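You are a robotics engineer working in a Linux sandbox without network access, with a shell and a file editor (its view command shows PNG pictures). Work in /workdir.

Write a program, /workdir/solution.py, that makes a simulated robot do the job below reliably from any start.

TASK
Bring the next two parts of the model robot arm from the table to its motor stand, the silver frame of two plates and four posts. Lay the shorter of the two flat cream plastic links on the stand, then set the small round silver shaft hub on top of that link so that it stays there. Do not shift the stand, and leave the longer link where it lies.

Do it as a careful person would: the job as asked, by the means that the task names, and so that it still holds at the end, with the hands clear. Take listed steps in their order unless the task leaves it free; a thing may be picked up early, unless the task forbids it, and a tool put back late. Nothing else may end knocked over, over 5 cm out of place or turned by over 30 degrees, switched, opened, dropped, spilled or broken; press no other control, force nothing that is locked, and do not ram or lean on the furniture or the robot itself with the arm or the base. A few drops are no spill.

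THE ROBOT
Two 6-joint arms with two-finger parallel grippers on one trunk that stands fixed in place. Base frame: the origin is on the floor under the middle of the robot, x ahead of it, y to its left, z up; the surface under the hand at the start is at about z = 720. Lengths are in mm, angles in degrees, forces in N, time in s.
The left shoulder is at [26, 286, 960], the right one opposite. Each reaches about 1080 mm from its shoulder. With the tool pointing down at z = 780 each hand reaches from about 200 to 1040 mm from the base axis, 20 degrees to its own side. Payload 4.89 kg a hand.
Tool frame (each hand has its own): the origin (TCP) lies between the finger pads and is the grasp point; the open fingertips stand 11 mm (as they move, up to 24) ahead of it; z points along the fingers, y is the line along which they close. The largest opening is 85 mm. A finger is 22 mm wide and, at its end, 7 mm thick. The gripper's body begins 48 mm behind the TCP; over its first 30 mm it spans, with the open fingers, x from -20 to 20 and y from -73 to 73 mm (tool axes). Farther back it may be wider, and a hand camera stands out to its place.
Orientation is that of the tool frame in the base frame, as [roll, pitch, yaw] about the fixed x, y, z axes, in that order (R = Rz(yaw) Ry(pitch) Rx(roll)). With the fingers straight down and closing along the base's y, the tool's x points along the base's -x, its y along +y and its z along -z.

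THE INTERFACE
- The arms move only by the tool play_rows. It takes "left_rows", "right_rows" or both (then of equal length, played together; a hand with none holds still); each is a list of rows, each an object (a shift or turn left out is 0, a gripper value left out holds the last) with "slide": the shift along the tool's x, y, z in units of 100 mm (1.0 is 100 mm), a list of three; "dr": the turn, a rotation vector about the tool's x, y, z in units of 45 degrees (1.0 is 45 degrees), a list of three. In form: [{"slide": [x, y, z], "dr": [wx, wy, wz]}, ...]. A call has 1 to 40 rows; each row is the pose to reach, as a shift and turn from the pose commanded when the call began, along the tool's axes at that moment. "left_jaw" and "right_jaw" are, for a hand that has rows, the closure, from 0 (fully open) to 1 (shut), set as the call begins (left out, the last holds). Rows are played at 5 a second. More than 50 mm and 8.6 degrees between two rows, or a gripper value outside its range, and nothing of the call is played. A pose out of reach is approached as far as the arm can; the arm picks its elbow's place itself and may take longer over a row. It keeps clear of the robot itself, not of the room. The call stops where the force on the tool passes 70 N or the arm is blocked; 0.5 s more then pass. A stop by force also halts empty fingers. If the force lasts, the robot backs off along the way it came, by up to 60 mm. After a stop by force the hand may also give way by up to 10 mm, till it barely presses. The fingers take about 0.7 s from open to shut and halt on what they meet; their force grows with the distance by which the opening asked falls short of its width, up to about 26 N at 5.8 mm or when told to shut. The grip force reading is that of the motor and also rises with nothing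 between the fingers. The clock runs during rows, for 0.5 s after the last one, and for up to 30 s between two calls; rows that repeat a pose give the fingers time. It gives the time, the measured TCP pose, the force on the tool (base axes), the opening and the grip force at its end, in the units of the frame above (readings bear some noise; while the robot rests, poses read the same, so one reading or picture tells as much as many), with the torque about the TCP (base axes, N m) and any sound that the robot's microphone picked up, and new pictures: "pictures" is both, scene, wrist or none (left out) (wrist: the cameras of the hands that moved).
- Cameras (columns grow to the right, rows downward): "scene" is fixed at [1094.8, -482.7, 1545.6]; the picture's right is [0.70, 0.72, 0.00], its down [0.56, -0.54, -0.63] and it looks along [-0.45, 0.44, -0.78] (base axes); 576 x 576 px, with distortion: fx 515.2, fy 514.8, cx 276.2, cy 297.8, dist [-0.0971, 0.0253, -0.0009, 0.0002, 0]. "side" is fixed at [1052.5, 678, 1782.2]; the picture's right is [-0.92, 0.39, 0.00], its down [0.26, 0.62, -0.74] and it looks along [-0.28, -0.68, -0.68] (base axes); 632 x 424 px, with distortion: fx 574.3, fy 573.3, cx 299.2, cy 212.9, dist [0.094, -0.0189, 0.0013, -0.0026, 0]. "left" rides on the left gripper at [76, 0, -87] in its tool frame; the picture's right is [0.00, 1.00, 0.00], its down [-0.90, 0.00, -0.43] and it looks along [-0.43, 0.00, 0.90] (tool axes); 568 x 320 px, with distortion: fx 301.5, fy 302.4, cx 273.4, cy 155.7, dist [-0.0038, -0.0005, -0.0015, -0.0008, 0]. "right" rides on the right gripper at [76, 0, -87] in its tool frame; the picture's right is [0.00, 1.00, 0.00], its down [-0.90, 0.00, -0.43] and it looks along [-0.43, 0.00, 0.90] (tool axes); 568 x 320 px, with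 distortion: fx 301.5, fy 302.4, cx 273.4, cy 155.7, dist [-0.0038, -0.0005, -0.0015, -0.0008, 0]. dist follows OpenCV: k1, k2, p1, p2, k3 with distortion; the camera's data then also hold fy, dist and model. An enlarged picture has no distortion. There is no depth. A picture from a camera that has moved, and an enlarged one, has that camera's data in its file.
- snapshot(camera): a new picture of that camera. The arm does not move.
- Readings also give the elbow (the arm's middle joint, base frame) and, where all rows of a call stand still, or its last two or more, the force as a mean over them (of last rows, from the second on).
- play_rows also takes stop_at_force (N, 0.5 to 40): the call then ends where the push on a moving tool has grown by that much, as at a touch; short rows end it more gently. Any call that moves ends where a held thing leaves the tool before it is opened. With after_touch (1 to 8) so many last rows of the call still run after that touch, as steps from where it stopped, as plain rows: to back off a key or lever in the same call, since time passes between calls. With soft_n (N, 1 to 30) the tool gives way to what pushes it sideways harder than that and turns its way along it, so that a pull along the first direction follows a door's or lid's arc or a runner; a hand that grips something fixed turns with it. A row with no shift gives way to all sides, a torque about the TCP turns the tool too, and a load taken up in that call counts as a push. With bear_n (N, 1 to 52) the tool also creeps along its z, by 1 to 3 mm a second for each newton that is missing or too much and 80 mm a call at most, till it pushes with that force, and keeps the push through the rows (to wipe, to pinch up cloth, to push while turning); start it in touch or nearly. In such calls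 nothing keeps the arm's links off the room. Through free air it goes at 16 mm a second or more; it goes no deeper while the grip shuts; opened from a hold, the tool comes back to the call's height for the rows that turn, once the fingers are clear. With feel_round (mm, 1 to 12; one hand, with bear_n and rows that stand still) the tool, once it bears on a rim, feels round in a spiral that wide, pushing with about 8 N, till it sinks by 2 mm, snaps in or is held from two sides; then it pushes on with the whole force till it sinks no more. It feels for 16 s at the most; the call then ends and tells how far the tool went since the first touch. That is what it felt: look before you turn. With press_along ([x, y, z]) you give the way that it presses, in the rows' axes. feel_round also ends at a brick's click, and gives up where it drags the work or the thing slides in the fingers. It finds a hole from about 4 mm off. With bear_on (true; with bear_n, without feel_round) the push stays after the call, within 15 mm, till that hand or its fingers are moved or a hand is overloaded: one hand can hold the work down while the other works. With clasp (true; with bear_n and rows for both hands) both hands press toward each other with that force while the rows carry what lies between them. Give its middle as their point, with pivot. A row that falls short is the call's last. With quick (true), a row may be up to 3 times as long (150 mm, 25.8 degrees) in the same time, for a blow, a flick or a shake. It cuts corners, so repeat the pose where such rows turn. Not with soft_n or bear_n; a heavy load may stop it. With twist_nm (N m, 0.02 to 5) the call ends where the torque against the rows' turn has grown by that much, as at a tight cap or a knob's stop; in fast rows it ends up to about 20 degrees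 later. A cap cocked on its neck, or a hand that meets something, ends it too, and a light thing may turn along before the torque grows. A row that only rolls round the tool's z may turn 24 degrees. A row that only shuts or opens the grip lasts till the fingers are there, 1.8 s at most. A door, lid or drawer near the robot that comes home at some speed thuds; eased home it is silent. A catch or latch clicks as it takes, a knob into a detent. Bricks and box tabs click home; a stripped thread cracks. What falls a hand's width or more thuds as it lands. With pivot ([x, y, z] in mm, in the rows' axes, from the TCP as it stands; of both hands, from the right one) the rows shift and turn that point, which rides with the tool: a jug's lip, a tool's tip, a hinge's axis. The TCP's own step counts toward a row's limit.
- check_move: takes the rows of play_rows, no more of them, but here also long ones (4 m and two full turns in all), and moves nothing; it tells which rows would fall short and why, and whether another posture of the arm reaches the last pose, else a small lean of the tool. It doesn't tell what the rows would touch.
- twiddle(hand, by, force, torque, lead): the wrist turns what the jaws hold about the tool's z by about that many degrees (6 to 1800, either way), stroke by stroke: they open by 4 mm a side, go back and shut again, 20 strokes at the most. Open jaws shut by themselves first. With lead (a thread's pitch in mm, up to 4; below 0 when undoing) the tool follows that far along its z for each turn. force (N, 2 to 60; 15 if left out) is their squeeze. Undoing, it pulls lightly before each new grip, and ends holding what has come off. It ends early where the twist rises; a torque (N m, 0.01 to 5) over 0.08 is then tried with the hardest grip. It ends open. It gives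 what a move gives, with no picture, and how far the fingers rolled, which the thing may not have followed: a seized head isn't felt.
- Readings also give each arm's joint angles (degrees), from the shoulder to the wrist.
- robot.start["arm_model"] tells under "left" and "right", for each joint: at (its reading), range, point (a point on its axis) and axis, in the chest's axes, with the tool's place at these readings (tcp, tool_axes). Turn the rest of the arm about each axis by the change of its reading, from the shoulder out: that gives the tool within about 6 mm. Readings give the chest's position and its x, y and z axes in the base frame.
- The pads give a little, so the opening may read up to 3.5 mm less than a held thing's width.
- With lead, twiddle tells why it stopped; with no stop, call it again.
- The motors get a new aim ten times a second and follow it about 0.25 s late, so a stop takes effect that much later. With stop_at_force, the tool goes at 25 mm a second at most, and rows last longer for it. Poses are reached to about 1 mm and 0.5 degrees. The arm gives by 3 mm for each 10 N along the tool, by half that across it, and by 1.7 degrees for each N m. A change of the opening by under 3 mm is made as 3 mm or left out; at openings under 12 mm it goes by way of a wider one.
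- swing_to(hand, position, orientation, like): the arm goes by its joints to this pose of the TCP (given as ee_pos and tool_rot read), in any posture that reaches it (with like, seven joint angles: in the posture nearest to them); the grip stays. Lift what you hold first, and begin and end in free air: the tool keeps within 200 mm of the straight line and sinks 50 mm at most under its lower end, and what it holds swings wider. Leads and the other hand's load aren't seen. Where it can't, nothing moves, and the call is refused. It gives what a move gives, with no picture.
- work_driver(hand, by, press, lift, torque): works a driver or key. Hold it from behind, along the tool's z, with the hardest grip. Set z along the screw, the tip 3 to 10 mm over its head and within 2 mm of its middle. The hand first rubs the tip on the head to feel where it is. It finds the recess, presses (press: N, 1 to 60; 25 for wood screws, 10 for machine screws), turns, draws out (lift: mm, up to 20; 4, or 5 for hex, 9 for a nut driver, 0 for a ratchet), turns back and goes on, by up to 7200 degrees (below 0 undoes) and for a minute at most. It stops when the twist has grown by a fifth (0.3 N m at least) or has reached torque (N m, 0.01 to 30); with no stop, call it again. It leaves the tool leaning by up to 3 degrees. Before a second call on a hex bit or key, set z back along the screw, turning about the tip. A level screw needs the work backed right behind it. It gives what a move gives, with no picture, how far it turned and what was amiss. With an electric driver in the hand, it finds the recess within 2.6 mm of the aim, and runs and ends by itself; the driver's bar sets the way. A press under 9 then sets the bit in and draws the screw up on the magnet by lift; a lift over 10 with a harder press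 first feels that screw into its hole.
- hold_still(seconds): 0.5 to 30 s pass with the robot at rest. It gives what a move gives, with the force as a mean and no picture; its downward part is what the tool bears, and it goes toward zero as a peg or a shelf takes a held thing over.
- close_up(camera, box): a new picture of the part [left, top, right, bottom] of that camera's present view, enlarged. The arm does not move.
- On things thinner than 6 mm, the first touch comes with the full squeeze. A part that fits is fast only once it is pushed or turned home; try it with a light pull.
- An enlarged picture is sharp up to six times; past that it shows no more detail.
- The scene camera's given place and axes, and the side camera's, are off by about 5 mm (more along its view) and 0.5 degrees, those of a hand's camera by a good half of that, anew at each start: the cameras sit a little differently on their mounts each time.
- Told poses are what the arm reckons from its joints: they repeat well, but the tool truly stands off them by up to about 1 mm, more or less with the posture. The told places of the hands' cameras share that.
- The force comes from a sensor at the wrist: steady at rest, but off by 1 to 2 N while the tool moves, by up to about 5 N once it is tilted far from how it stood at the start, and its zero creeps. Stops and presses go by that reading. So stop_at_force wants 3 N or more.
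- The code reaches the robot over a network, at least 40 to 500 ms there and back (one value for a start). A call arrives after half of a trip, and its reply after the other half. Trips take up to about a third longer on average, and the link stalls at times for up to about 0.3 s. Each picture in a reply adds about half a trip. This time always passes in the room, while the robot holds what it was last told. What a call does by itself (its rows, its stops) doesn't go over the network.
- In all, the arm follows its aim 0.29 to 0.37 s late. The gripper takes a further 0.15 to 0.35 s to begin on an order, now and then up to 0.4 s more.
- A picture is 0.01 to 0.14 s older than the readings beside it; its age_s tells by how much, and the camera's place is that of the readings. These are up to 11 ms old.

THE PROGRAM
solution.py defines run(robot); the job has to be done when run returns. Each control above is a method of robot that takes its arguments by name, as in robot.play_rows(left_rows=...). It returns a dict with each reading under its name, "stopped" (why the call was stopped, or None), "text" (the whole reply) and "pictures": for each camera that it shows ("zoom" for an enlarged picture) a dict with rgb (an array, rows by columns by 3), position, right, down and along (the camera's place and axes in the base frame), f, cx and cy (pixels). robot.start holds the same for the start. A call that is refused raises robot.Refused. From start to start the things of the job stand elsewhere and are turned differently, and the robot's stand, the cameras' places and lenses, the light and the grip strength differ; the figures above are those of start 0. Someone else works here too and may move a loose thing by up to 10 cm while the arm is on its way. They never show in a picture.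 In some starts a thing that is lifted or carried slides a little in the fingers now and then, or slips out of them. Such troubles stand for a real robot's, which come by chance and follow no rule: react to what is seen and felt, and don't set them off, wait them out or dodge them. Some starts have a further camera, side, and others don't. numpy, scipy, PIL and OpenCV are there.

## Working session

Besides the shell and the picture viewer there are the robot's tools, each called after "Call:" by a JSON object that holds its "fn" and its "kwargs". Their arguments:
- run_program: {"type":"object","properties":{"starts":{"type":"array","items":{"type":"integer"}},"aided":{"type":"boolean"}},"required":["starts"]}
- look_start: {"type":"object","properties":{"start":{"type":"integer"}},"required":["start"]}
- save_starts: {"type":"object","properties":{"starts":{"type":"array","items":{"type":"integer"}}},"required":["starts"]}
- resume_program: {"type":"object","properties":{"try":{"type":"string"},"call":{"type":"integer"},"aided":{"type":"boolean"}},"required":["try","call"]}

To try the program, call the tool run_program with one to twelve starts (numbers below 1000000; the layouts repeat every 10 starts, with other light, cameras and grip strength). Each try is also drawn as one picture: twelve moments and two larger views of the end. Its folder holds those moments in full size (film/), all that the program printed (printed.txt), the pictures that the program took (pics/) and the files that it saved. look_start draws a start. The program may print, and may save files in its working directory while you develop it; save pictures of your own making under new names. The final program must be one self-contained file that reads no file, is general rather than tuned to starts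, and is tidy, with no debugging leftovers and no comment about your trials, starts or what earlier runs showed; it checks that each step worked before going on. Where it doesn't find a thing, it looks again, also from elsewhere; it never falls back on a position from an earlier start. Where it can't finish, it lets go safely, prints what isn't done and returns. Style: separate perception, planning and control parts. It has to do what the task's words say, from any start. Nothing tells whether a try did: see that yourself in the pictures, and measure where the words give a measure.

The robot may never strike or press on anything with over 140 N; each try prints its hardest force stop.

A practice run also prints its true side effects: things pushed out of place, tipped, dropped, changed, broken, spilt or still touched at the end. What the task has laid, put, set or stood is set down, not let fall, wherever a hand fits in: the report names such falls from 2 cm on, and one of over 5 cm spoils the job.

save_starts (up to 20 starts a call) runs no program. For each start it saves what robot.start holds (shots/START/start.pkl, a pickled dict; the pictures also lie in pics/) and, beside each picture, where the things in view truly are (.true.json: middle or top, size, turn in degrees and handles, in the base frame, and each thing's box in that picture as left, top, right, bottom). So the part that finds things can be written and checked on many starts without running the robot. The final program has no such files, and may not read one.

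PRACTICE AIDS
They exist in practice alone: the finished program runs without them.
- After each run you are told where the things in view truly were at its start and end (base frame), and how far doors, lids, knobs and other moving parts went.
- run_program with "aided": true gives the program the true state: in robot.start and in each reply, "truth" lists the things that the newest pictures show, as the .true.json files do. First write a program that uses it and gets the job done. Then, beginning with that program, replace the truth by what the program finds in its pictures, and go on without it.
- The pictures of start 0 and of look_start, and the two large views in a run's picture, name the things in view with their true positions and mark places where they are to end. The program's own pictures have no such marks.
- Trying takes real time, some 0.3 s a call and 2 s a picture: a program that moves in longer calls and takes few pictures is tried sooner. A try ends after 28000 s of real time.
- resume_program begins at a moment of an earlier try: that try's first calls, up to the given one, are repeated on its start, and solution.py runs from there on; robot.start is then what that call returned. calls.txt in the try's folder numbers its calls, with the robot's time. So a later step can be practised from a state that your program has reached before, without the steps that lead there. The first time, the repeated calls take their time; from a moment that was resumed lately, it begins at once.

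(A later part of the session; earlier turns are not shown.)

```bash
cd /workdir && cat src/p2_things.py src/p3_planning.py
```

```text
# ---------------------------------------------------------------- perception: things

FLOORS = (TABLE_Z, PLATE_Z, PLATE_Z + LINK_THICKNESS, PLATE_Z + LINK_HEIGHT)


@dataclass(eq=False)
class Thing:
    """What is needed to find a thing and to tell how it lies."""
    name: str
    shape: Shape
    face_z: float       # the height of the face whose outline is searched for
    cell: float         # the cell size of that search
    yaws: range         # and the turns that it tries
    skin: np.ndarray    # points that show the thing's colour
    yellow: tuple       # the range of log(green / blue) there
    rests: tuple        # the attitudes in which it lies on a level surface, upright first

    def has_colour(self, pose, view):
        red, green, blue = np.log(np.median(view.colours(pose(self.skin)), 0) + 10)
        return abs(red - green) < 0.15 and self.yellow[0] < green - blue < self.yellow[1]

    def sightings(self, view, floor):
        """Where it seems to lie flat on the level surface at height floor, the likeliest first."""
        top = TopView(view, floor + self.face_z, *view.footprint(floor + self.face_z), self.cell)
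        poses = [self.follow(pose, [view]) for pose in outline_matches(self.shape, self.face_z, top, self.yaws, 6)]
        scored = [(weakest_support(self.shape, pose, [view]), pose) for pose in poses if self.has_colour(pose, view)]
        return [pose for score, pose in sorted(scored, key=lambda pair: -pair[0]) if score > 0.3]

    def follow(self, pose, views):
        """The best level shift and turn of a known pose; its height is kept."""
        found = fit(self.shape, pose, views, 3.0, turn=2.0, rise=self.shape.size / 40)
        return Pose(at_height(found.p, pose.p[2]), found.R)

    def track(self, pose, views):
        """Its present pose if it still shows near the given one, else None."""
        found = self.follow(pose, views)
        return found if support(self.shape, found, views) > 0.4 else None

    def recognise(self, guess, views):
        """The full pose that explains pictures from several sides best, or None where it isn't there."""
        middle, floor = guess(self.shape.middle), self.shape.lowest(guess)
        seeds = [self.shape.resting(middle, turned(guess.yaw) @ rest, floor) for rest in self.rests]
        poses = [fit(self.shape, seed, views, 3.0, turn=3.0, rise=2.0, rock=3.0) for seed in seeds]
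        pose = max(poses, key=lambda pose: evidence(self.shape, pose, views))
        sure = weakest_support(self.shape, pose, views) > 0.35 and any(self.has_colour(pose, view) for view in views)
        return self.settled(pose) if sure else None

    def settled(self, pose):
        """A pose that is upright, or on a known surface, but for the error of measuring, made exactly so."""
        if pose.tilt > 2 + 100 / self.shape.size:
            return pose
        origin = pose(self.shape.middle) - turned(pose.yaw) @ self.shape.middle
        floor = min(FLOORS, key=lambda floor: abs(floor - origin[2]))
        return Pose(at_height(origin, floor) if abs(floor - origin[2]) < 4 else origin, turned(pose.yaw))


LINK = Thing("short link", link_shape(), LINK_THICKNESS, 2.5, range(0, 360, 5),
             np.array([[x, y, LINK_THICKNESS / 2] for x in range(-10, 36, 5) for y in (-6, 0, 6)]), (-0.02, 0.35),
             (turned(), turned(pitch=6.3, roll=180.0)))
HUB = Thing("shaft hub", hub_shape(), FLANGE_HEIGHT, 1.2, range(1),
            7 * heading(np.arange(0, 360, 20)) + FLANGE_HEIGHT / 2 * UP, (-0.08, 0.16),
            (turned(), turned(roll=180.0), *(turned(yaw, pitch=90.0) for yaw in range(0, 360, 20))))
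STAND = Thing("motor stand", stand_shape(), 0.0, 2.5, range(0, 180, 2),
              np.array([[x, y, 0.0] for x in range(-70, 71, 10) for y in (-32, 32)]), (-0.12, 0.12), (turned(),))


class Clutter:
    """A map of the bench: wherever edges show, or nothing has been seen, something may stand."""
    LOW, HIGH, CELL = np.array([250.0, -700.0]), np.array([1200.0, 450.0]), 3.0
    HEIGHT = 80.0

    def __init__(self):
        xs, ys = np.meshgrid(*(np.arange(low, high, self.CELL) for low, high in zip(self.LOW, self.HIGH)))
        self.places = np.dstack([xs, ys, np.full_like(xs, TABLE_Z)])
        self.busy = np.ones(xs.shape, np.uint8)

    def cells(self, points):
        cells = ((np.asarray(points)[..., :2] - self.LOW) / self.CELL).round().astype(np.int32)
        return np.clip(cells, 0, np.array(self.busy.shape[::-1]) - 1)

    def update(self, view):
        top = TopView(view, TABLE_Z, self.LOW, self.HIGH, self.CELL)
        self.busy = np.where(top.clear > 0, np.linalg.norm(top.field(), axis=2) > 0.7, self.busy).astype(np.uint8)

    def erase(self, points):
        """Clear the place of a thing that is about to be taken."""
        hull = cv2.convexHull(self.cells(points))
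        cv2.fillConvexPoly(self.busy, hull, 0)
        cv2.polylines(self.busy, [hull], True, 0, 7)

    def room(self):
        """Each cell's distance from the nearest busy one."""
        return self.CELL * cv2.distanceTransform(1 - self.busy, cv2.DIST_L2, 3)

    def at(self, image, points):
        cells = self.cells(points)
        return image[cells[..., 1], cells[..., 0]]

    def clearest_spot(self, on_table):
        """The roomiest place near a given one that no edge, such as the table's own, parts from it."""
        room = self.room()
        _, regions = cv2.connectedComponents((room > 7).astype(np.uint8))
        distance = np.linalg.norm(self.places - on_table, axis=2)
        home = regions.flat[np.argmax(np.where(distance < 40, room, -1))]
        score = np.where((regions == home) & (distance < 250), np.minimum(room, 100) - 0.1 * distance, -np.inf)
        return self.places.reshape(-1, 3)[np.argmax(score)]


# ---------------------------------------------------------------- planning: the arm

POINTING_DOWN = np.diag([1.0, -1.0, -1.0])


@dataclass
class Stance:
    """A tool pose: the TCP, the azimuth that the fingers lean toward, that lean, and a sideways cant.

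    At a positive lean the camera is on top. The azimuth isn't wrapped, as it tells how the wrist is wound.
    """
    azimuth: float
    lean: float
    cant: float = 0.0
    p: np.ndarray = None

    @classmethod
    def of(cls, pose, near_azimuth):
        azimuth, cant, pitch = Rotation.from_matrix(pose.R @ POINTING_DOWN).as_euler("ZXY", degrees=True)
        return cls(near_azimuth + wrap(azimuth - near_azimuth), -pitch, cant, pose.p)

    @property
    def R(self):
        turn = Rotation.from_euler("ZXY", [self.azimuth, self.cant, -self.lean], degrees=True)
        return turn.as_matrix() @ POINTING_DOWN

    @property
    def pose(self):
        return Pose(self.p, self.R)

    def corner(self, opening):
        """The point between the fingertips' lowest corners, in the tool frame."""
        return np.array([-11.0 * np.clip(self.lean / 10, -1, 1), 0.0, finger_reach(opening)])

    def bringing(self, local, point):
        """The same angles, with a point of the tool frame brought to a point of the base frame."""
        return replace(self, p=point - self.R @ local)

    def shifted(self, shift):
        return replace(self, p=self.p + shift)

    def at_least(self, z):
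        return replace(self, p=at_height(self.p, max(self.p[2], z)))

    def steps_to(self, goal, pace):
        start, end = (np.r_[stance.azimuth, stance.lean, stance.cant, stance.p] for stance in (self, goal))
        count = int(max(np.linalg.norm((end - start)[:3]) / 7, np.linalg.norm((end - start)[3:]) / pace)) + 1
        return [Stance(*step[:3], step[3:]) for step in np.linspace(start, end, count + 1)[1:]]


class Arm:
    """The right arm's kinematics, to tell which stances it reaches in its present kind of posture."""

    def __init__(self, start):
        model = start["arm_model"]["right"]
        chest = Pose(np.array(start["chest position"], float), np.array(start["chest axes"], float).T)
        joints = np.linalg.norm(model["axis"], axis=1) > 0.5
        self.home, self.ranges = np.array(model["at"])[joints], np.array(model["range"])[joints]
        self.axes, self.points = unit(np.array(model["axis"])[joints]) @ chest.R.T, chest(model["point"])[joints]
        self.tool = chest @ Pose(np.array(model["tcp"], float),
                                 Rotation.from_matrix(np.array(model["tool_axes"]).T).as_matrix())

    def forward(self, angles):
        """The tool's pose, and each joint's axis and a point on it."""
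        link, axes, points = Pose(np.zeros(3), np.eye(3)), [], []
        turns = Rotation.from_rotvec(self.axes * (angles - self.home)[:, None], degrees=True).as_matrix()
        for axis, point, turn in zip(self.axes, self.points, turns):
            axes.append(link.R @ axis)
            points.append(link(point))
            link = link @ Pose(point - turn @ point, turn)
        return link @ self.tool, np.array(axes), np.array(points)

    def bearing(self, point):
        return azimuth_of(point - self.points[0])

    def within_wrist_range(self, stance):
        """The stance, turned back if the wrist can't wind that far at its place."""
        bearing = self.bearing(stance.p)
        return replace(stance, azimuth=float(np.clip(stance.azimuth, bearing + 15, bearing + 345)))

    def reaches(self, stance):
        goal, bearing = stance.pose, self.bearing(stance.p)
        angles = np.array([bearing, 40, 80, 130, 90, 180 - stance.azimuth + bearing])
        for _ in range(15):
            tool, axes, points = self.forward(angles)
            error = np.r_[goal.p - tool.p, 300 * Rotation.from_matrix(goal.R @ tool.R.T).as_rotvec()]
            if np.linalg.norm(error) < 0.5:
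                within = (angles > self.ranges[:, 0] + 6) & (angles < self.ranges[:, 1] - 6)
                return bool(within.all() and angles[2] > 18)
            jacobian = np.vstack([np.cross(axes, tool.p - points).T, 300 * axes.T])
            step = np.degrees(np.linalg.solve(jacobian.T @ jacobian + 25 * np.eye(6), jacobian.T @ error))
            angles = angles + step * min(1.0, 20 / np.abs(step).max())
        return False


def hand_points(opening):
    """Points on the outside of the fingers, the gripper, its camera and the wrist, in the tool frame."""
    ring = heading(np.arange(0, 360, 30))
    camera = CAMERA_AT + 22 * np.array(list(product((-1, 1), repeat=3)))
    return np.vstack([*finger_boxes(opening), camera, 45 * ring - 90 * UP, 45 * ring - 150 * UP,
                      60 * ring - 210 * UP, 60 * ring - 270 * UP])


# ---------------------------------------------------------------- planning: grasps and routes

@dataclass(eq=False)
class Hold:
    """Where the pads may meet a thing, in its frame. A round place has no fixed closing direction."""
    centre: np.ndarray
    width: float
    across: np.ndarray
    cost: float

    def directions(self, pose):
        """Closing directions in the base frame, each with a cost."""
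        if self.across is not None:
            return [(turned(slew) @ pose.R @ self.across, abs(slew)) for slew in (0, 6, -6)]
        if 25 < pose.tilt < 155:
            return [(turned(slew) @ unit(np.cross(UP, pose.R[:, 2])), abs(slew)) for slew in (0, 6, -6)]
        return [(heading(azimuth), 0) for azimuth in range(0, 180, 10)]


WAIST = Hold(np.array([-3.0, 0, LINK_THICKNESS / 2]), 38.5, Y, 0)
BIG_END = Hold(np.array([BOSS_X, 0, LINK_THICKNESS / 2]), 2 * BIG_RADIUS, Y, 10)
NECK = Hold(np.array([25.0, 0, LINK_THICKNESS / 2]), 31.5, Y, 25)
BOSS = Hold(np.array([BOSS_X, 0, (LINK_THICKNESS + LINK_HEIGHT) / 2]), 2 * BOSS_RADIUS, None, 30)
FLANGE = Hold(FLANGE_HEIGHT / 2 * UP, 2 * FLANGE_RADIUS, None, 0)

DELIVER, TURN_OVER, PUT_ASIDE = "deliver", "turn over", "put aside"
STEEPEST_LEAN, STEEPEST_BACKWARD_LEAN = 55.0, -35.0
# The point of each part that goes onto the middle of its seat.
FOOTING = {LINK: np.array([-5.0, 0.0, 0.0]), HUB: np.zeros(3)}


@dataclass
class Grasp:
    """A way to take a thing: sink is how far the fingertips go below the middle of the hold."""
    hold: Hold
    angles: Stance
    sink: float
    purpose: str

    @property
    def opening(self):
        return self.hold.width + (20.0 if self.purpose == DELIVER else 14.0)

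    def stance(self, pose):
        """Where the tool stands with the fingers shut on the thing at this pose."""
        back = 0.25 * self.sink * np.sign(self.angles.lean) * heading(self.angles.azimuth)
        corner = pose(self.hold.centre) - self.sink * UP - back
        return self.angles.bringing(self.angles.corner(self.hold.width), corner)


def righting(thing, axis):
    """The lean at which a held thing, with this z axis in the tool frame, is best set down; and its tilt then."""
    leans = np.arange(STEEPEST_BACKWARD_LEAN, STEEPEST_LEAN + 1)
    upward = axis[0] * np.sin(np.radians(leans)) - axis[2] * np.cos(np.radians(leans))
    tilts = np.degrees(np.arccos(np.clip(upward if thing is HUB else np.abs(upward), -1, 1)))
    return leans[np.argmin(tilts)], tilts.min()


class Planner:
    """Chooses stances that the arm reaches and that keep clear of the stand and the clutter."""

    def __init__(self, arm):
        self.arm, self.clutter, self.stand = arm, Clutter(), None

    def hits_stand(self, stance, opening):
        if self.stand is None:
            return False
        points = self.stand.inverse()(stance.pose(hand_points(opening)))
        return bool(((np.abs(points[:, :2]) < PLATE_HALF + 12).all(1) & (points[:, 2] < -12)).any())

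    def crowding(self, stance, opening, room):
        """How much of the hand comes low over places where something may stand."""
        points = stance.pose(hand_points(opening))
        depth = np.clip(1 - (points[:, 2] - TABLE_Z) / Clutter.HEIGHT, 0, 1)
        return 12 * float(np.sum(depth ** 2 * np.clip(1 - self.clutter.at(room, points) / 10, 0, 1)))

    def first_possible(self, options, opening):
        """Of options (cost, result, stances that it needs), the cheapest result that is possible, or None."""
        for _, result, stances in sorted(options, key=lambda option: option[0]):
            if all(not self.hits_stand(stance, opening) and self.arm.reaches(stance) for stance in stances):
                return result
        return None

    def viewpoint(self, target, distance, azimuth, aside=0.0):
        """A stance whose camera has the target in the clear upper middle of its picture, or aside of it."""
        options = []
        for turn, lean, farther in product(range(-180, 181, 15), (25, 35, 45, 55), (0, 60, 150)):
            sight = CAMERA_AT + (distance + farther) * (CAMERA_LOOKS + 0.1 * X) + aside * Y
            stance = Stance(azimuth + turn, lean).bringing(sight, target)
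            options.append((0.3 * abs(turn) + lean + 0.3 * farther, stance, [stance]))
        return self.first_possible(options, FULL_OPENING)

    def delivery(self, seat, along):
        """The least leaning angles at which the hand reaches a seat, heading about along what bears it."""
        options = []
        for azimuth, lean in product(range(20, 341, 5), range(25, 61, 5)):
            askew, angles = abs(wrap(azimuth - along, 180)), Stance(azimuth, lean)
            stance = angles.bringing(angles.corner(WAIST.width), seat + 8 * heading(azimuth))
            options.append((lean + max(0.2 * askew, askew - 16), angles, [stance.shifted(55 * UP), stance]))
        return self.first_possible(options, FULL_OPENING)

    def grasp(self, thing, pose, delivery, failed):
        """The best grasp; failed lists the stances at which grasps went wrong before."""
        room, options = self.clutter.room(), []
        for grasp, cost in self.grasp_options(thing, pose, delivery):
            stance = grasp.stance(pose)
            cost += self.crowding(stance, grasp.opening, room) + 0.05 * abs(stance.azimuth - delivery.azimuth)
            cost += sum(100 for other in failed if np.linalg.norm(other.p - stance.p) < 12
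                        and abs(wrap(other.azimuth - stance.azimuth, 180)) < 25)
            options.append((cost, grasp, [stance, stance.shifted(55 * UP)]))
        return self.first_possible(options, 60.0)

    def grasp_options(self, thing, pose, delivery):
        holds = [FLANGE] if thing is HUB else [WAIST, BIG_END, NECK] + [BOSS] * (pose.tilt < 20)
        leans = {STEEPEST_BACKWARD_LEAN, 0.0, 25.0, delivery.lean, STEEPEST_LEAN}
        far_boss = self.stand.p + LINK_HEIGHT * UP + (FOOTING[LINK][0] - BOSS_X) * heading(delivery.azimuth)
        either_way = thing is HUB or self.delivery(far_boss, delivery.azimuth) is not None
        for hold in holds:
            floor = pose([BOSS_X, 0, LINK_THICKNESS])[2] if hold is BOSS else thing.shape.lowest(pose)
            sink = min(pose(hold.centre)[2] - floor - 0.4, 13.0)
            for (across, slew), way, lean in product(hold.directions(pose), range(-1, 4), leans):
                across = across * (-1) ** way
                azimuth = wrap(azimuth_of(across) + 90 - 180 * way) + 180 * way
                angles = Stance(azimuth, lean, float(np.clip(-np.degrees(np.arcsin(across[2])), -30, 30)))
                boss_near = heading(azimuth) @ pose.R[:, 0] > 0
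                if pose.upright and lean == delivery.lean and hold is not BOSS and (either_way or boss_near):
                    purpose, cost = DELIVER, 0.0
                elif pose.tilt > 165 and lean == STEEPEST_LEAN and hold is BIG_END and boss_near:
                    purpose, cost = TURN_OVER, 0.0
                else:
                    purpose = PUT_ASIDE
                    cost = 60 + 0.1 * abs(lean) + 0.5 * righting(thing, angles.R.T @ pose.R[:, 2])[1]
                if -20 < azimuth < 400:
                    yield Grasp(hold, angles, sink, purpose), cost + hold.cost + slew

    def near_stand(self, start, end):
        """Whether the hand may pass over the stand between two places."""
        line = np.linspace(start, end, 20)
        return self.stand is None or np.linalg.norm((line - self.stand.p)[:, :2], axis=1).min() < 230

    def route(self, start, goal):
        """Waypoints that cross the bench above everything on it."""
        height = PLATE_Z + 75 if self.near_stand(start.p, goal.p) else TABLE_Z + Clutter.HEIGHT + 45
        return [start.at_least(height), goal.at_least(height), goal]

    def carry_route(self, start, goal):
        """Waypoints for a load: it is turned first, and stays no higher than what it has to pass."""
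        def passing_height(point):
            if self.near_stand(point, point):
                return max(PLATE_Z + 60, goal.p[2])
            return TABLE_Z + (55 if self.clutter.at(room, point) > 75 else Clutter.HEIGHT + 45)

        room = self.clutter.room()
        line = np.linspace(start.p, goal.p, int(level_distance(start.p, goal.p) / 35) + 2)
        needed = np.array([passing_height(point) for point in line])
        gaps = np.linalg.norm(line[:, None, :2] - line[None, :, :2], axis=2)
        heights = np.max(needed - 1.5 * gaps, axis=1)
        heights[0] = max(heights[0], start.p[2])
        way = [self.arm.within_wrist_range(replace(goal, p=at_height(*place))) for place in zip(line, heights)]
        return [start.at_least(heights[0]), *way, goal]

    def cheapest_turn(self, stances_for, azimuth):
        """Of the stances that a job on the table needs at each azimuth, the best; sideways is preferred."""
        room, options = self.clutter.room(), []
        for turn in range(-180, 181, 15):
            stances = stances_for(azimuth + turn)
            cost = 0.1 * abs(turn) + 0.3 * abs(wrap(azimuth + turn - 90, 180))
            options.append((cost + self.crowding(stances[-1], 60.0, room), stances, stances))
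        return self.first_possible(options, 60.0)

    def putting_aside(self, thing, held, spot, azimuth):
        """Stances above and at the spot where a held thing is set down, as nearly right way up as can be."""
        def stances_for(azimuth):
            stance = Stance(azimuth, righting(thing, held.R[:, 2])[0]).bringing(held(thing.shape.middle), spot)
            stance = stance.shifted((TABLE_Z - lowest_of_load(thing, held, stance)) * UP)
            return [stance.shifted(30 * UP), stance]
        return self.cheapest_turn(stances_for, azimuth)

    def turning_over(self, pivot, spot, azimuth):
        """Stances for a link held upside down at its big end: level, swung past upright, and laid back."""
        def stances_for(azimuth):
            high, low = spot - 13 * heading(azimuth) + 112 * UP, spot + 45 * heading(azimuth) + 14 * UP
            return [Stance(azimuth, STEEPEST_LEAN).bringing(pivot, high),
                    Stance(azimuth, -STEEPEST_LEAN).bringing(pivot, high), Stance(azimuth, -20.0).bringing(pivot, low)]
        return self.cheapest_turn(stances_for, azimuth)


def laying_back(start, pivot):
    """The arc that lowers the big end of a link whose tip stands on the table, while it swivels in the fingers."""
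    length, place = END_X + END_RADIUS - BOSS_X, start.pose(pivot)
    end = Stance(start.azimuth, -20.0)
    end_height = (end.R @ (pivot - end.corner(BIG_END.width)))[2] + 2
    first, last = np.arcsin(np.clip(np.array([place[2] - TABLE_Z, end_height]) / length, 0, 0.96))
    tip = at_height(place - length * np.cos(first) * heading(start.azimuth), TABLE_Z)
    arc = []
    for angle in np.linspace(first, last, 22)[1:]:
        lean = np.interp(np.degrees(angle), [np.degrees(last), 45.0], [end.lean, start.lean])
        place = tip + (length - 1) * (np.cos(angle) * heading(start.azimuth) + np.sin(angle) * UP)
        arc.append(Stance(start.azimuth, lean).bringing(pivot, place))
    return arc


def lowest_of_load(thing, held, stance):
    return thing.shape.lowest(stance.pose @ held)


def lies_well(link, stand):
    """Whether the link lies flat and boss up on the top plate, with both ends well inside it."""
    ends = (stand.inverse() @ link)([[BOSS_X, 0, 0], [END_X, 0, 0]])
    return link.upright and bool((np.abs(ends) < np.append(PLATE_HALF - 10, 5)).all())


def sits_well(hub, link):
    """Whether the hub stands upright in the middle of the link's boss."""
    offset = hub.p - link([BOSS_X, 0, LINK_HEIGHT])
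    return hub.upright and np.linalg.norm(offset[:2]) < 5 and abs(offset[2]) < 6
```

```bash
cd /workdir && cat src/p4_control.py src/p5_job.py; cat build.sh tmp/dev_tail.py tmp/drop.py
```

```text
# ---------------------------------------------------------------- control

LEFT_PARKING = np.array([400.0, 520.0, 1150.0])
TOUCH_FORCE = 4.0


def tool_pose(reading, hand):
    roll, pitch, yaw = reading[hand + "_tool_rot"]
    return Pose(np.array(reading[hand + "_ee_pos"], float), turned(yaw, pitch, roll))


def row(step):
    return {"slide": (step.p / 100).tolist(), "dr": (Rotation.from_matrix(step.R).as_rotvec(degrees=True) / 45).tolist()}


def park_left_arm(robot):
    tool = tool_pose(robot.start, "left")
    way = np.linspace(tool.p, LEFT_PARKING, int(np.linalg.norm(LEFT_PARKING - tool.p) / 40) + 2)[1:]
    robot.play_rows(left_rows=[row(tool.inverse() @ Pose(point, tool.R)) for point in way])


class Hand:
    """The right hand with its camera. It raises Mishap where it is blocked or loses its load."""

    def __init__(self, robot):
        self.robot, self.reading = robot, robot.start
        self.load_width = None
        self.camera_shifts = []

    @property
    def tool(self):
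        return tool_pose(self.reading, "right")

    @property
    def stance(self):
        joints = self.reading["right_joint angles"]
        return Stance.of(self.tool, 180 + joints[0] - joints[-1])

    @property
    def opening(self):
        return self.reading["right_opening"]

    def play(self, poses, **options):
        """Plays one call and tells whether it was stopped."""
        rows = [row(self.tool.inverse() @ pose) for pose in poses]
        self.reading = self.robot.play_rows(right_rows=rows, **options)
        stopped = bool(self.reading["stopped"])
        if stopped and self.load_width is not None and "left the tool" in self.reading["stopped"]:
            self.reading = self.robot.play_rows(right_rows=[{}] * 3)
        if self.load_width is not None and self.opening < 0.4 * self.load_width:
            self.load_width = None
            raise Mishap("the part slipped out of the fingers")
        return stopped

    def follow(self, path, **options):
        poses = [stance.pose for stance in path]
        return any(self.play(poses[k:k + 40], **options) for k in range(0, len(poses), 40))

    def move(self, *waypoints, opening=None, pace=40.0):
        path = [self.stance]
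        for waypoint in waypoints:
            steps = path[-1].steps_to(waypoint, pace)
            if len(steps) > 1 or np.linalg.norm(waypoint.p - path[-1].p) > 2 or waypoint is waypoints[-1]:
                path += steps
        jaw = {} if opening is None else {"right_jaw": 1 - opening / FULL_OPENING}
        if self.follow(path[1:], **jaw) or np.linalg.norm(self.tool.p - waypoints[-1].p) > 12:
            raise Mishap("the arm didn't get to where it should")

    def rise(self, height):
        self.move(self.stance.shifted(height * UP), pace=15.0)

    def feel(self, goal, slow_for=8.0):
        """Goes toward the goal, the last stretch slowly, and tells whether a touch ended that."""
        start = self.stance
        way = goal.p - start.p
        near = goal.shifted(-unit(way) * min(slow_for, np.linalg.norm(way)))
        return self.follow(start.steps_to(near, 5.0) + near.steps_to(goal, 2.0), stop_at_force=TOUCH_FORCE)

    def grip(self):
        self.play([self.tool] * 2, right_jaw=1.0)
        self.load_width = self.opening

    def release(self, opening):
        self.load_width = None
        self.play([self.tool] * 2, right_jaw=1 - min(opening / FULL_OPENING, 1.0))

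    def view(self, picture):
        shift = np.median(self.camera_shifts, axis=0) if self.camera_shifts else np.zeros(3)
        return View({**picture, "position": picture["position"] + self.tool.R @ shift}, self.tool, self.opening)

    def look(self):
        picture = self.robot.snapshot(camera="right")["pictures"]["right"]
        if self.opening > FULL_OPENING - 2 and len(self.camera_shifts) < 5:
            shift = camera_shift(View(picture), self.tool, self.opening)
            self.camera_shifts += [] if shift is None else [shift]
        return self.view(picture)

    def look_closely(self, point, radius):
        """An enlarged picture of what lies within a radius of a point."""
        lens = self.robot.start["pictures"]["right"]
        x, y, z = self.tool.inverse()(point) - CAMERA_AT
        depth = CAMERA_LOOKS @ [x, y, z]
        middle = np.array([y, np.cross(CAMERA_LOOKS, Y) @ [x, y, z]]) * lens["f"] / depth + [lens["cx"], lens["cy"]]
        size, half = np.array(lens["rgb"].shape[1::-1]), min(radius * lens["f"] / depth, 150)
        middle = np.clip(middle, half, size - half)
        box = np.r_[middle - half, middle + half].round().astype(int).tolist()
        return self.view(self.robot.close_up(camera="right", box=box)["pictures"]["zoom"])


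# ---------------------------------------------------------------- the job

# Places to look at, each with the azimuth to look along: first an overview, then the same from elsewhere.
TABLE_VIEWS = [(620, -330, 90), (620, -100, 90), (620, 130, 90)]
MORE_TABLE_VIEWS = [(560, 100, 180), (560, -250, 180), (800, -100, 45), (480, -100, 135), (600, -500, 135)]
STAND_VIEWS = [(980, -80, 60), (950, -280, 45), (900, 150, 60), (750, -100, 90), (750, -400, 90), (700, 200, 90)]
ROUNDS = 8


class Job:
    def __init__(self, robot):
        self.robot, self.hand, self.plan = robot, Hand(robot), Planner(Arm(robot.start))
        self.guesses = {LINK: [], HUB: []}   # where each part was last seen or left
        self.on_table = None                 # a place known to be bare table
        self.laid_link = None                # the link's pose once it lies well on the stand
        self.load = None                     # the part in the hand, with its pose in the tool frame
        self.blocked = []

    def do(self):
        park_left_arm(self.robot)
        self.survey()
        for _ in range(ROUNDS):
            try:
                thing = self.next_part()
                if thing is None:
                    return
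                self.bring(thing)
            except Mishap as mishap:
                self.recover(mishap)
        if self.next_part() is not None:
            raise Stuck("too many tries went wrong")

    # Looking

    def go(self, stance, opening=FULL_OPENING):
        self.hand.move(*self.plan.route(self.hand.stance, stance), opening=opening)

    def look_at(self, target, distance, azimuth):
        self.go(needed(self.plan.viewpoint(np.asarray(target, float), distance, azimuth)))
        return self.hand.look()

    def look_at_table(self, x, y, azimuth):
        view = self.look_at([x, y, TABLE_Z], 400.0, azimuth)
        self.plan.clutter.update(view)
        return view

    def survey(self):
        views = [self.look_at_table(*place) for place in TABLE_VIEWS]
        for thing in self.guesses:
            scored = [(weakest_support(thing.shape, pose, [view]), pose)
                      for view in views for pose in thing.sightings(view, TABLE_Z)]
            self.guesses[thing] = [pose for _, pose in sorted(scored, key=lambda pair: -pair[0])][:2]

    def look_over_stand(self):
        """Finds the stand and gives a picture of its whole top."""
        def guesses():
            if self.plan.stand is not None:
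                yield self.plan.stand
            for x, y, azimuth in STAND_VIEWS:
                yield from STAND.sightings(self.look_at([x, y, PLATE_Z], 340.0, azimuth), PLATE_Z)[:1]

        for guess in guesses():
            view = self.look_at(guess.p, 250.0, needed(self.plan.delivery(guess.p, guess.yaw)).azimuth)
            stand = STAND.track(guess, [view])
            if stand is not None and weakest_support(STAND.shape, stand, [view]) > 0.2:
                self.plan.stand = stand
                return view
        raise Stuck("the stand wasn't found")

    def examine(self, thing, guess):
        """Looks at a part from two sides and gives its pose, or None where it isn't there."""
        middle, views = guess(thing.shape.middle), []
        for aside in (95.0, -95.0):
            self.go(needed(self.plan.viewpoint(middle, 225.0, min(self.hand.stance.azimuth, 120), aside)))
            views.append(self.hand.look_closely(middle, thing.shape.size + 28))
        return thing.recognise(guess, views)

    def find(self, thing):
        def guesses():
            yield from self.guesses[thing]
            for last in self.guesses[thing][:1]:
                yield from thing.sightings(self.look_at_table(*last.p[:2], 90), TABLE_Z)[:2]
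            for place in TABLE_VIEWS + MORE_TABLE_VIEWS:
                yield from thing.sightings(self.look_at_table(*place), TABLE_Z)[:2]

        for guess in guesses():
            pose = self.examine(thing, guess)
            if pose is not None:
                self.guesses[thing] = [pose]
                return pose
        raise Stuck(f"the {thing.name} wasn't found")

    def next_part(self):
        """Inspects the stand and tells which part isn't in place yet, if any."""
        view = self.look_over_stand()
        if self.laid_link is not None:
            self.laid_link = LINK.track(self.laid_link, [view])
        if self.laid_link is None:
            link = self.part_on_stand(LINK, view, [PLATE_Z])
            if link is None or not lies_well(link, self.plan.stand):
                return LINK
            self.laid_link = link
        hub = self.part_on_stand(HUB, view, PLATE_Z + np.array([LINK_HEIGHT, LINK_THICKNESS, 0.0]))
        return None if hub is not None and sits_well(hub, self.laid_link) else HUB

    def part_on_stand(self, thing, view, floors):
        for floor in floors:
            for guess in thing.sightings(view, floor)[:2]:
                if (np.abs(self.plan.stand.inverse()(guess.p)[:2]) < PLATE_HALF + 10).all():
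                    pose = self.examine(thing, guess)
                    if pose is not None:
                        self.guesses[thing] = [pose]
                        return pose
        return None

    # Handling

    def seat(self, thing):
        """Where on the stand a part belongs."""
        return self.plan.stand.p if thing is LINK else self.laid_link([BOSS_X, 0, LINK_HEIGHT])

    def bring(self, thing):
        delivery = needed(self.plan.delivery(self.seat(thing), (self.plan.stand if thing is LINK else self.laid_link).yaw))
        for _ in range(ROUNDS):
            try:
                pose = self.find(thing)
                if self.on_table is None:
                    self.on_table = at_height(pose.p, TABLE_Z)
                self.plan.clutter.erase(pose(thing.shape.points))
                grasp = needed(self.plan.grasp(thing, pose, delivery, self.blocked))
                self.pick(thing, pose, grasp)
                if grasp.purpose == DELIVER:
                    break
                if grasp.purpose == TURN_OVER:
                    self.turn_over()
                else:
                    self.put_aside()
            except Mishap as mishap:
                self.recover(mishap)
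        else:
            raise Stuck(f"the {thing.name} couldn't be picked up the right way")
        self.deliver(delivery.azimuth)

    def pick(self, thing, pose, grasp):
        hand = self.hand
        self.go(grasp.stance(pose).shifted((55 if pose.p[2] > PLATE_Z - 20 else 75) * UP), grasp.opening)
        blocked = hand.feel(grasp.stance(pose).shifted((grasp.sink + 22) * UP), slow_for=0.0)
        if not blocked:
            now = thing.track(pose, [hand.look()])
            if now is None or level_distance(now.p, pose.p) > 8 or abs(wrap(now.yaw - pose.yaw)) > 6 and thing is LINK:
                raise Mishap(f"the {thing.name} is no longer where it was")
            pose = now
        aim = grasp.stance(pose)
        closing_drop = (finger_reach(grasp.hold.width) - finger_reach(grasp.opening)) * np.cos(np.radians(aim.lean))
        if not blocked and hand.feel(aim.shifted(-(closing_drop + 3) * UP)):
            aim = replace(aim, p=at_height(aim.p, hand.tool.p[2] + closing_drop + 0.2))
            blocked = aim.p[2] > grasp.stance(pose).p[2] + max(grasp.sink - 2, 5)
        if blocked:
            self.blocked.append(grasp.stance(pose))
            raise Mishap(f"something is in the way of the fingers at the {thing.name}")
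        hand.move(aim)
        hand.grip()
        if abs(hand.opening - grasp.hold.width) > 5:
            hand.release(grasp.opening)
            self.blocked.append(grasp.stance(pose))
            raise Mishap(f"the fingers didn't close on the {thing.name}")
        self.load = thing, hand.tool.inverse() @ pose
        hand.rise(25.0)
        if not self.check_load(hand.look()):
            raise Mishap(f"the {thing.name} doesn't sit well in the fingers")

    def check_load(self, view):
        """Measures how the part sits in the fingers and tells whether it still shows there."""
        thing, held = self.load
        rock = 3.0 if thing is LINK else 0.0
        pose = fit(thing.shape, self.hand.tool @ held, [view], 2.5, turn=rock, rise=rock / 2, rock=rock)
        shows = support(thing.shape, pose, [view]) > 0.25
        if shows:
            self.load = thing, self.hand.tool.inverse() @ pose
            view.hide(pose(thing.shape.points))
        return shows

    def over(self, angles, seat):
        """The stance that brings the load's footing onto a seat."""
        thing, held = self.load
        stance = angles.bringing(held(FOOTING[thing]), seat)
        return stance.shifted((seat[2] - lowest_of_load(thing, held, stance)) * UP)

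    def deliver(self, azimuth):
        hand, thing = self.hand, self.load[0]
        angles = Stance(azimuth, hand.stance.lean)
        base = self.plan.stand if thing is LINK else self.laid_link
        lookout = self.over(angles, at_height(base.p - 33 * heading(azimuth), self.seat(thing)[2] + 18))
        hand.move(*self.plan.carry_route(hand.stance, lookout))
        view = hand.look()
        self.check_load(view)
        base = (STAND if thing is LINK else LINK).track(base, [view])
        if base is None:
            raise Mishap(f"the place for the {thing.name} is no longer where it was")
        if thing is LINK:
            self.plan.stand = base
        else:
            self.laid_link = base
        self.set_down(self.over(angles, self.seat(thing)))

    def set_down(self, stance):
        """Lowers the load till it touches, and lets go."""
        hand, (thing, held) = self.hand, self.load
        hand.move(stance.shifted(10 * UP), pace=20.0)
        if not hand.feel(stance.shifted(-10 * UP), slow_for=20.0):
            raise Mishap(f"nothing bears the {thing.name}")
        self.guesses[thing] = [hand.tool @ held]
        self.load = None
        hand.release(hand.opening + 16)
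        hand.rise(35.0)

    def put_aside(self):
        hand, (thing, held) = self.hand, self.load
        spot = self.plan.clutter.clearest_spot(self.on_table)
        above, down = needed(self.plan.putting_aside(thing, held, spot, hand.stance.azimuth))
        hand.move(*self.plan.carry_route(hand.stance, replace(above, lean=hand.stance.lean).shifted(20 * UP)), above)
        self.set_down(down)

    def turn_over(self):
        """Swings the link past upright, stands its tip on the table and lays it back on its flat face."""
        hand, held = self.hand, self.load[1]
        pivot, spot = held(BIG_END.centre), self.plan.clutter.clearest_spot(self.on_table)
        level, hanging, _ = needed(self.plan.turning_over(pivot, spot, hand.stance.azimuth))
        hand.move(*self.plan.carry_route(hand.stance, level), hanging)
        hand.feel(hanging.shifted((TABLE_Z - 4 - lowest_of_load(LINK, held, hanging)) * UP), slow_for=14.0)
        hand.follow(laying_back(hand.stance, pivot), stop_at_force=18.0)
        yaw = hand.stance.azimuth + 180
        self.guesses[LINK] = [Pose(at_height(hand.tool(pivot) - BOSS_X * heading(yaw), TABLE_Z), turned(yaw))]
        self.load = None
        hand.release(hand.opening + 16)
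        hand.rise(35.0)

    def recover(self, mishap):
        """Brings the hand into free air, empty."""
        print(f"Trying again: {mishap}.")
        for _ in range(3):
            if self.load is not None and self.hand.load_width is None:
                thing, held = self.load
                self.guesses[thing], self.load = [thing.shape.resting((self.hand.tool @ held).p, turned(), TABLE_Z)], None
            try:
                if self.load is not None:
                    self.put_aside()
                else:
                    self.hand.rise(30.0)
                return
            except Mishap as further:
                print(f"Trying again: {further}.")
        raise Stuck("the hand couldn't be freed")

    def withdraw(self):
        if self.load is not None:
            self.recover("the part has to be put down")
        self.go(Stance(self.hand.stance.azimuth, 25.0, p=np.array([600.0, -250.0, 1100.0])))


def needed(plan):
    if plan is None:
        raise Mishap("the arm doesn't reach there")
    return plan


def run(robot):
    job = Job(robot)
    try:
        job.do()
        print("Done: the short link lies on the stand and the shaft hub stands on it.")
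    except (Stuck, Mishap, robot.Refused) as reason:
        left = "the shaft hub isn't on the link" if job.laid_link is not None else "neither part is in place"
        print(f"Not done, {left}: {reason}.")
    try:
        job.withdraw()
    except (Stuck, Mishap, robot.Refused) as reason:
        print(f"The hand couldn't be withdrawn: {reason}.")
#!/bin/bash
# build.sh [final|dev [extra file]]
cd /workdir
if [ "$1" = final ]; then cat src/p*.py > solution.py; else cat src/p*.py $2 tmp/dev_tail.py > solution.py; fi
python3 -c "import ast;ast.parse(open('solution.py').read())" && wc -l solution.py


# ---- development wrapper (not part of the final file)
_run = run
def run(robot):
    import pickle, time, traceback, sys
    log = []; tr = open('trace.txt', 'w'); last = {}
    np.set_printoptions(precision=1, suppress=True, linewidth=200)
    def note(*a): print(*a, file=tr, flush=True)
    def where():
        f = sys._getframe(2); n = []
        while f:
            if f.f_code.co_name not in ('play', 'follow', '<genexpr>', 'run', 'do', 'w', 'go', '<module>', 'guesses', '<listcomp>') and f.f_globals is globals(): n.append(f.f_code.co_name)
            f = f.f_back
        return '/'.join(n[::-1][-3:])
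    class Proxy:
        start = robot.start; Refused = robot.Refused
        def __getattr__(s, name):
            def w(**k):
                r = getattr(robot, name)(**k); tag = where()
                if 'right_ee_pos' in r: last.update({a: b for a, b in r.items() if a.startswith('right') or a == 'time_s'})
                e = dict(last); e.update(r); e['tag'] = tag; e['call'] = len(log) + 1; e.pop('text', None); log.append(e)
                if name == 'play_rows':
                    j = r['right_joint angles']; st = Stance.of(tool_pose(r, 'right'), 180 + j[0] - j[-1])
                    note(len(log), r['time_s'], tag, st.p, '%.0f %.0f %.0f' % (st.azimuth, st.lean, st.cant), 'w', r['right_opening'], 'Fz', r['right_ft_force'][2], 'corner %.1f' % st.pose(st.corner(r['right_opening']))[2], (r['stopped'] or '')[:75], r.get('heard', ''))
                else: note(len(log), name, tag)
                for t in r.get('truth', []):
                    if t['name'] in ('short link', 'shaft hub', 'motor stand'):
                        v = (t['centre'], t['yaw'], t['tilt'], t['foot_top_z'])
                        if last.get(t['name']) != v: note('     TRUE', t['name'], *v)
                        last[t['name']] = v
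                return r
            return w
    def spy(cls, name, show):
        fn = getattr(cls, name)
        def w(*a, **k):
            t = time.process_time(); out = fn(*a, **k); note('   ', name, show(out, *a), '(%.1fs)' % (time.process_time() - t)); return out
        setattr(cls, name, w)
    def ps(p): return 'None' if p is None else '%s y%.0f t%.1f' % (p.p, p.yaw, p.tilt)
    def sup(th, p, v): return '' if p is None else ' s%.2f w%.2f' % (support(th.shape, p, v), weakest_support(th.shape, p, v))
    if not hasattr(Thing, '_spied'):
        Thing._spied = True
        spy(Thing, 'sightings', lambda o, th, v, z: '%s z%d ' % (th.name, z) + '; '.join(ps(p) + sup(th, p, [v]) for p in o))
        spy(Thing, 'recognise', lambda o, th, g, v, *a: th.name + ' ' + ps(o) + sup(th, o, v))
        spy(Thing, 'track', lambda o, th, g, v: th.name + ' ' + ps(o) + sup(th, o, v))
        spy(Job, 'check_load', lambda o, j, v: str(o) + ' ' + ps(j.hand.tool @ j.load[1]))
        spy(Planner, 'grasp', lambda o, *a: '%s w%.0f az%.0f lean%.0f cant%.0f sink%.1f' % (o.purpose, o.hold.width, o.angles.azimuth, o.angles.lean, o.angles.cant, o.sink))
        spy(Planner, 'delivery', lambda o, *a: 'az%.0f lean%.0f' % (o.azimuth, o.lean))
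        spy(Job, 'recover', lambda o, j, m: 'RECOVERED from ' + str(m))
    try:
        (test if 'test' in globals() else _run)(Proxy())
    except Exception:
        note(traceback.format_exc()); print(traceback.format_exc()[-600:])
    finally:
        pickle.dump(log, open('log.pkl', 'wb'))


def test(robot):
    """Practice only: lets a part fall on purpose at a random moment of its first carry."""
    rnd = np.random.default_rng(int(abs(np.sum(robot.start['pictures']['scene']['position'])) * 1000))
    victim = {'link': LINK, 'hub': HUB}[VICTIM] if VICTIM else (LINK, HUB)[rnd.integers(2)]
    deliver = Job.deliver; state = {'done': False}
    def patched(job, azimuth):
        hand, thing = job.hand, job.load[0]
        if thing is not victim or state['done']:
            return deliver(job, azimuth)
        state['done'] = True
        angles = Stance(azimuth, hand.stance.lean)
        base = job.plan.stand if thing is LINK else job.laid_link
        lookout = job.over(angles, at_height(base.p - 33 * heading(azimuth), job.seat(thing)[2] + 18))
        path = [hand.stance]
        for w in job.plan.carry_route(hand.stance, lookout):
            st = path[-1].steps_to(w, 40.)
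            if len(st) > 1 or np.linalg.norm(w.p - path[-1].p) > 2: path += st
        d = np.array([level_distance(s.p, lookout.p) for s in path])
        k = int(np.argmin(np.abs(d - rnd.uniform(*SPAN)) - 1e-3 * np.arange(len(d))))
        hand.follow(path[1:k + 1] or [path[0]])
        hand.load_width = None
        tip = rnd.uniform(-1, 1, 2) * TIP
        if TIP: hand.move(replace(path[k], lean=path[k].lean + tip[0], cant=tip[1]))
        hand.follow([hand.stance] + ([] if TIP else path[k + 1:k + 3]), right_jaw=1 - (hand.opening + 8) / 85)
        hand.play([hand.tool] * 5)
        t = [t for t in robot.snapshot(camera='scene').get('truth', []) if t['name'] == thing.name]
        print('dropped', thing.name, 'at', path[k].p.round(), '->', [(x['centre'], x['yaw'], x['tilt']) for x in t])
        raise Mishap('dropped on purpose')
    Job.deliver = patched
    try: _run(robot)
    finally: Job.deliver = deliver
```

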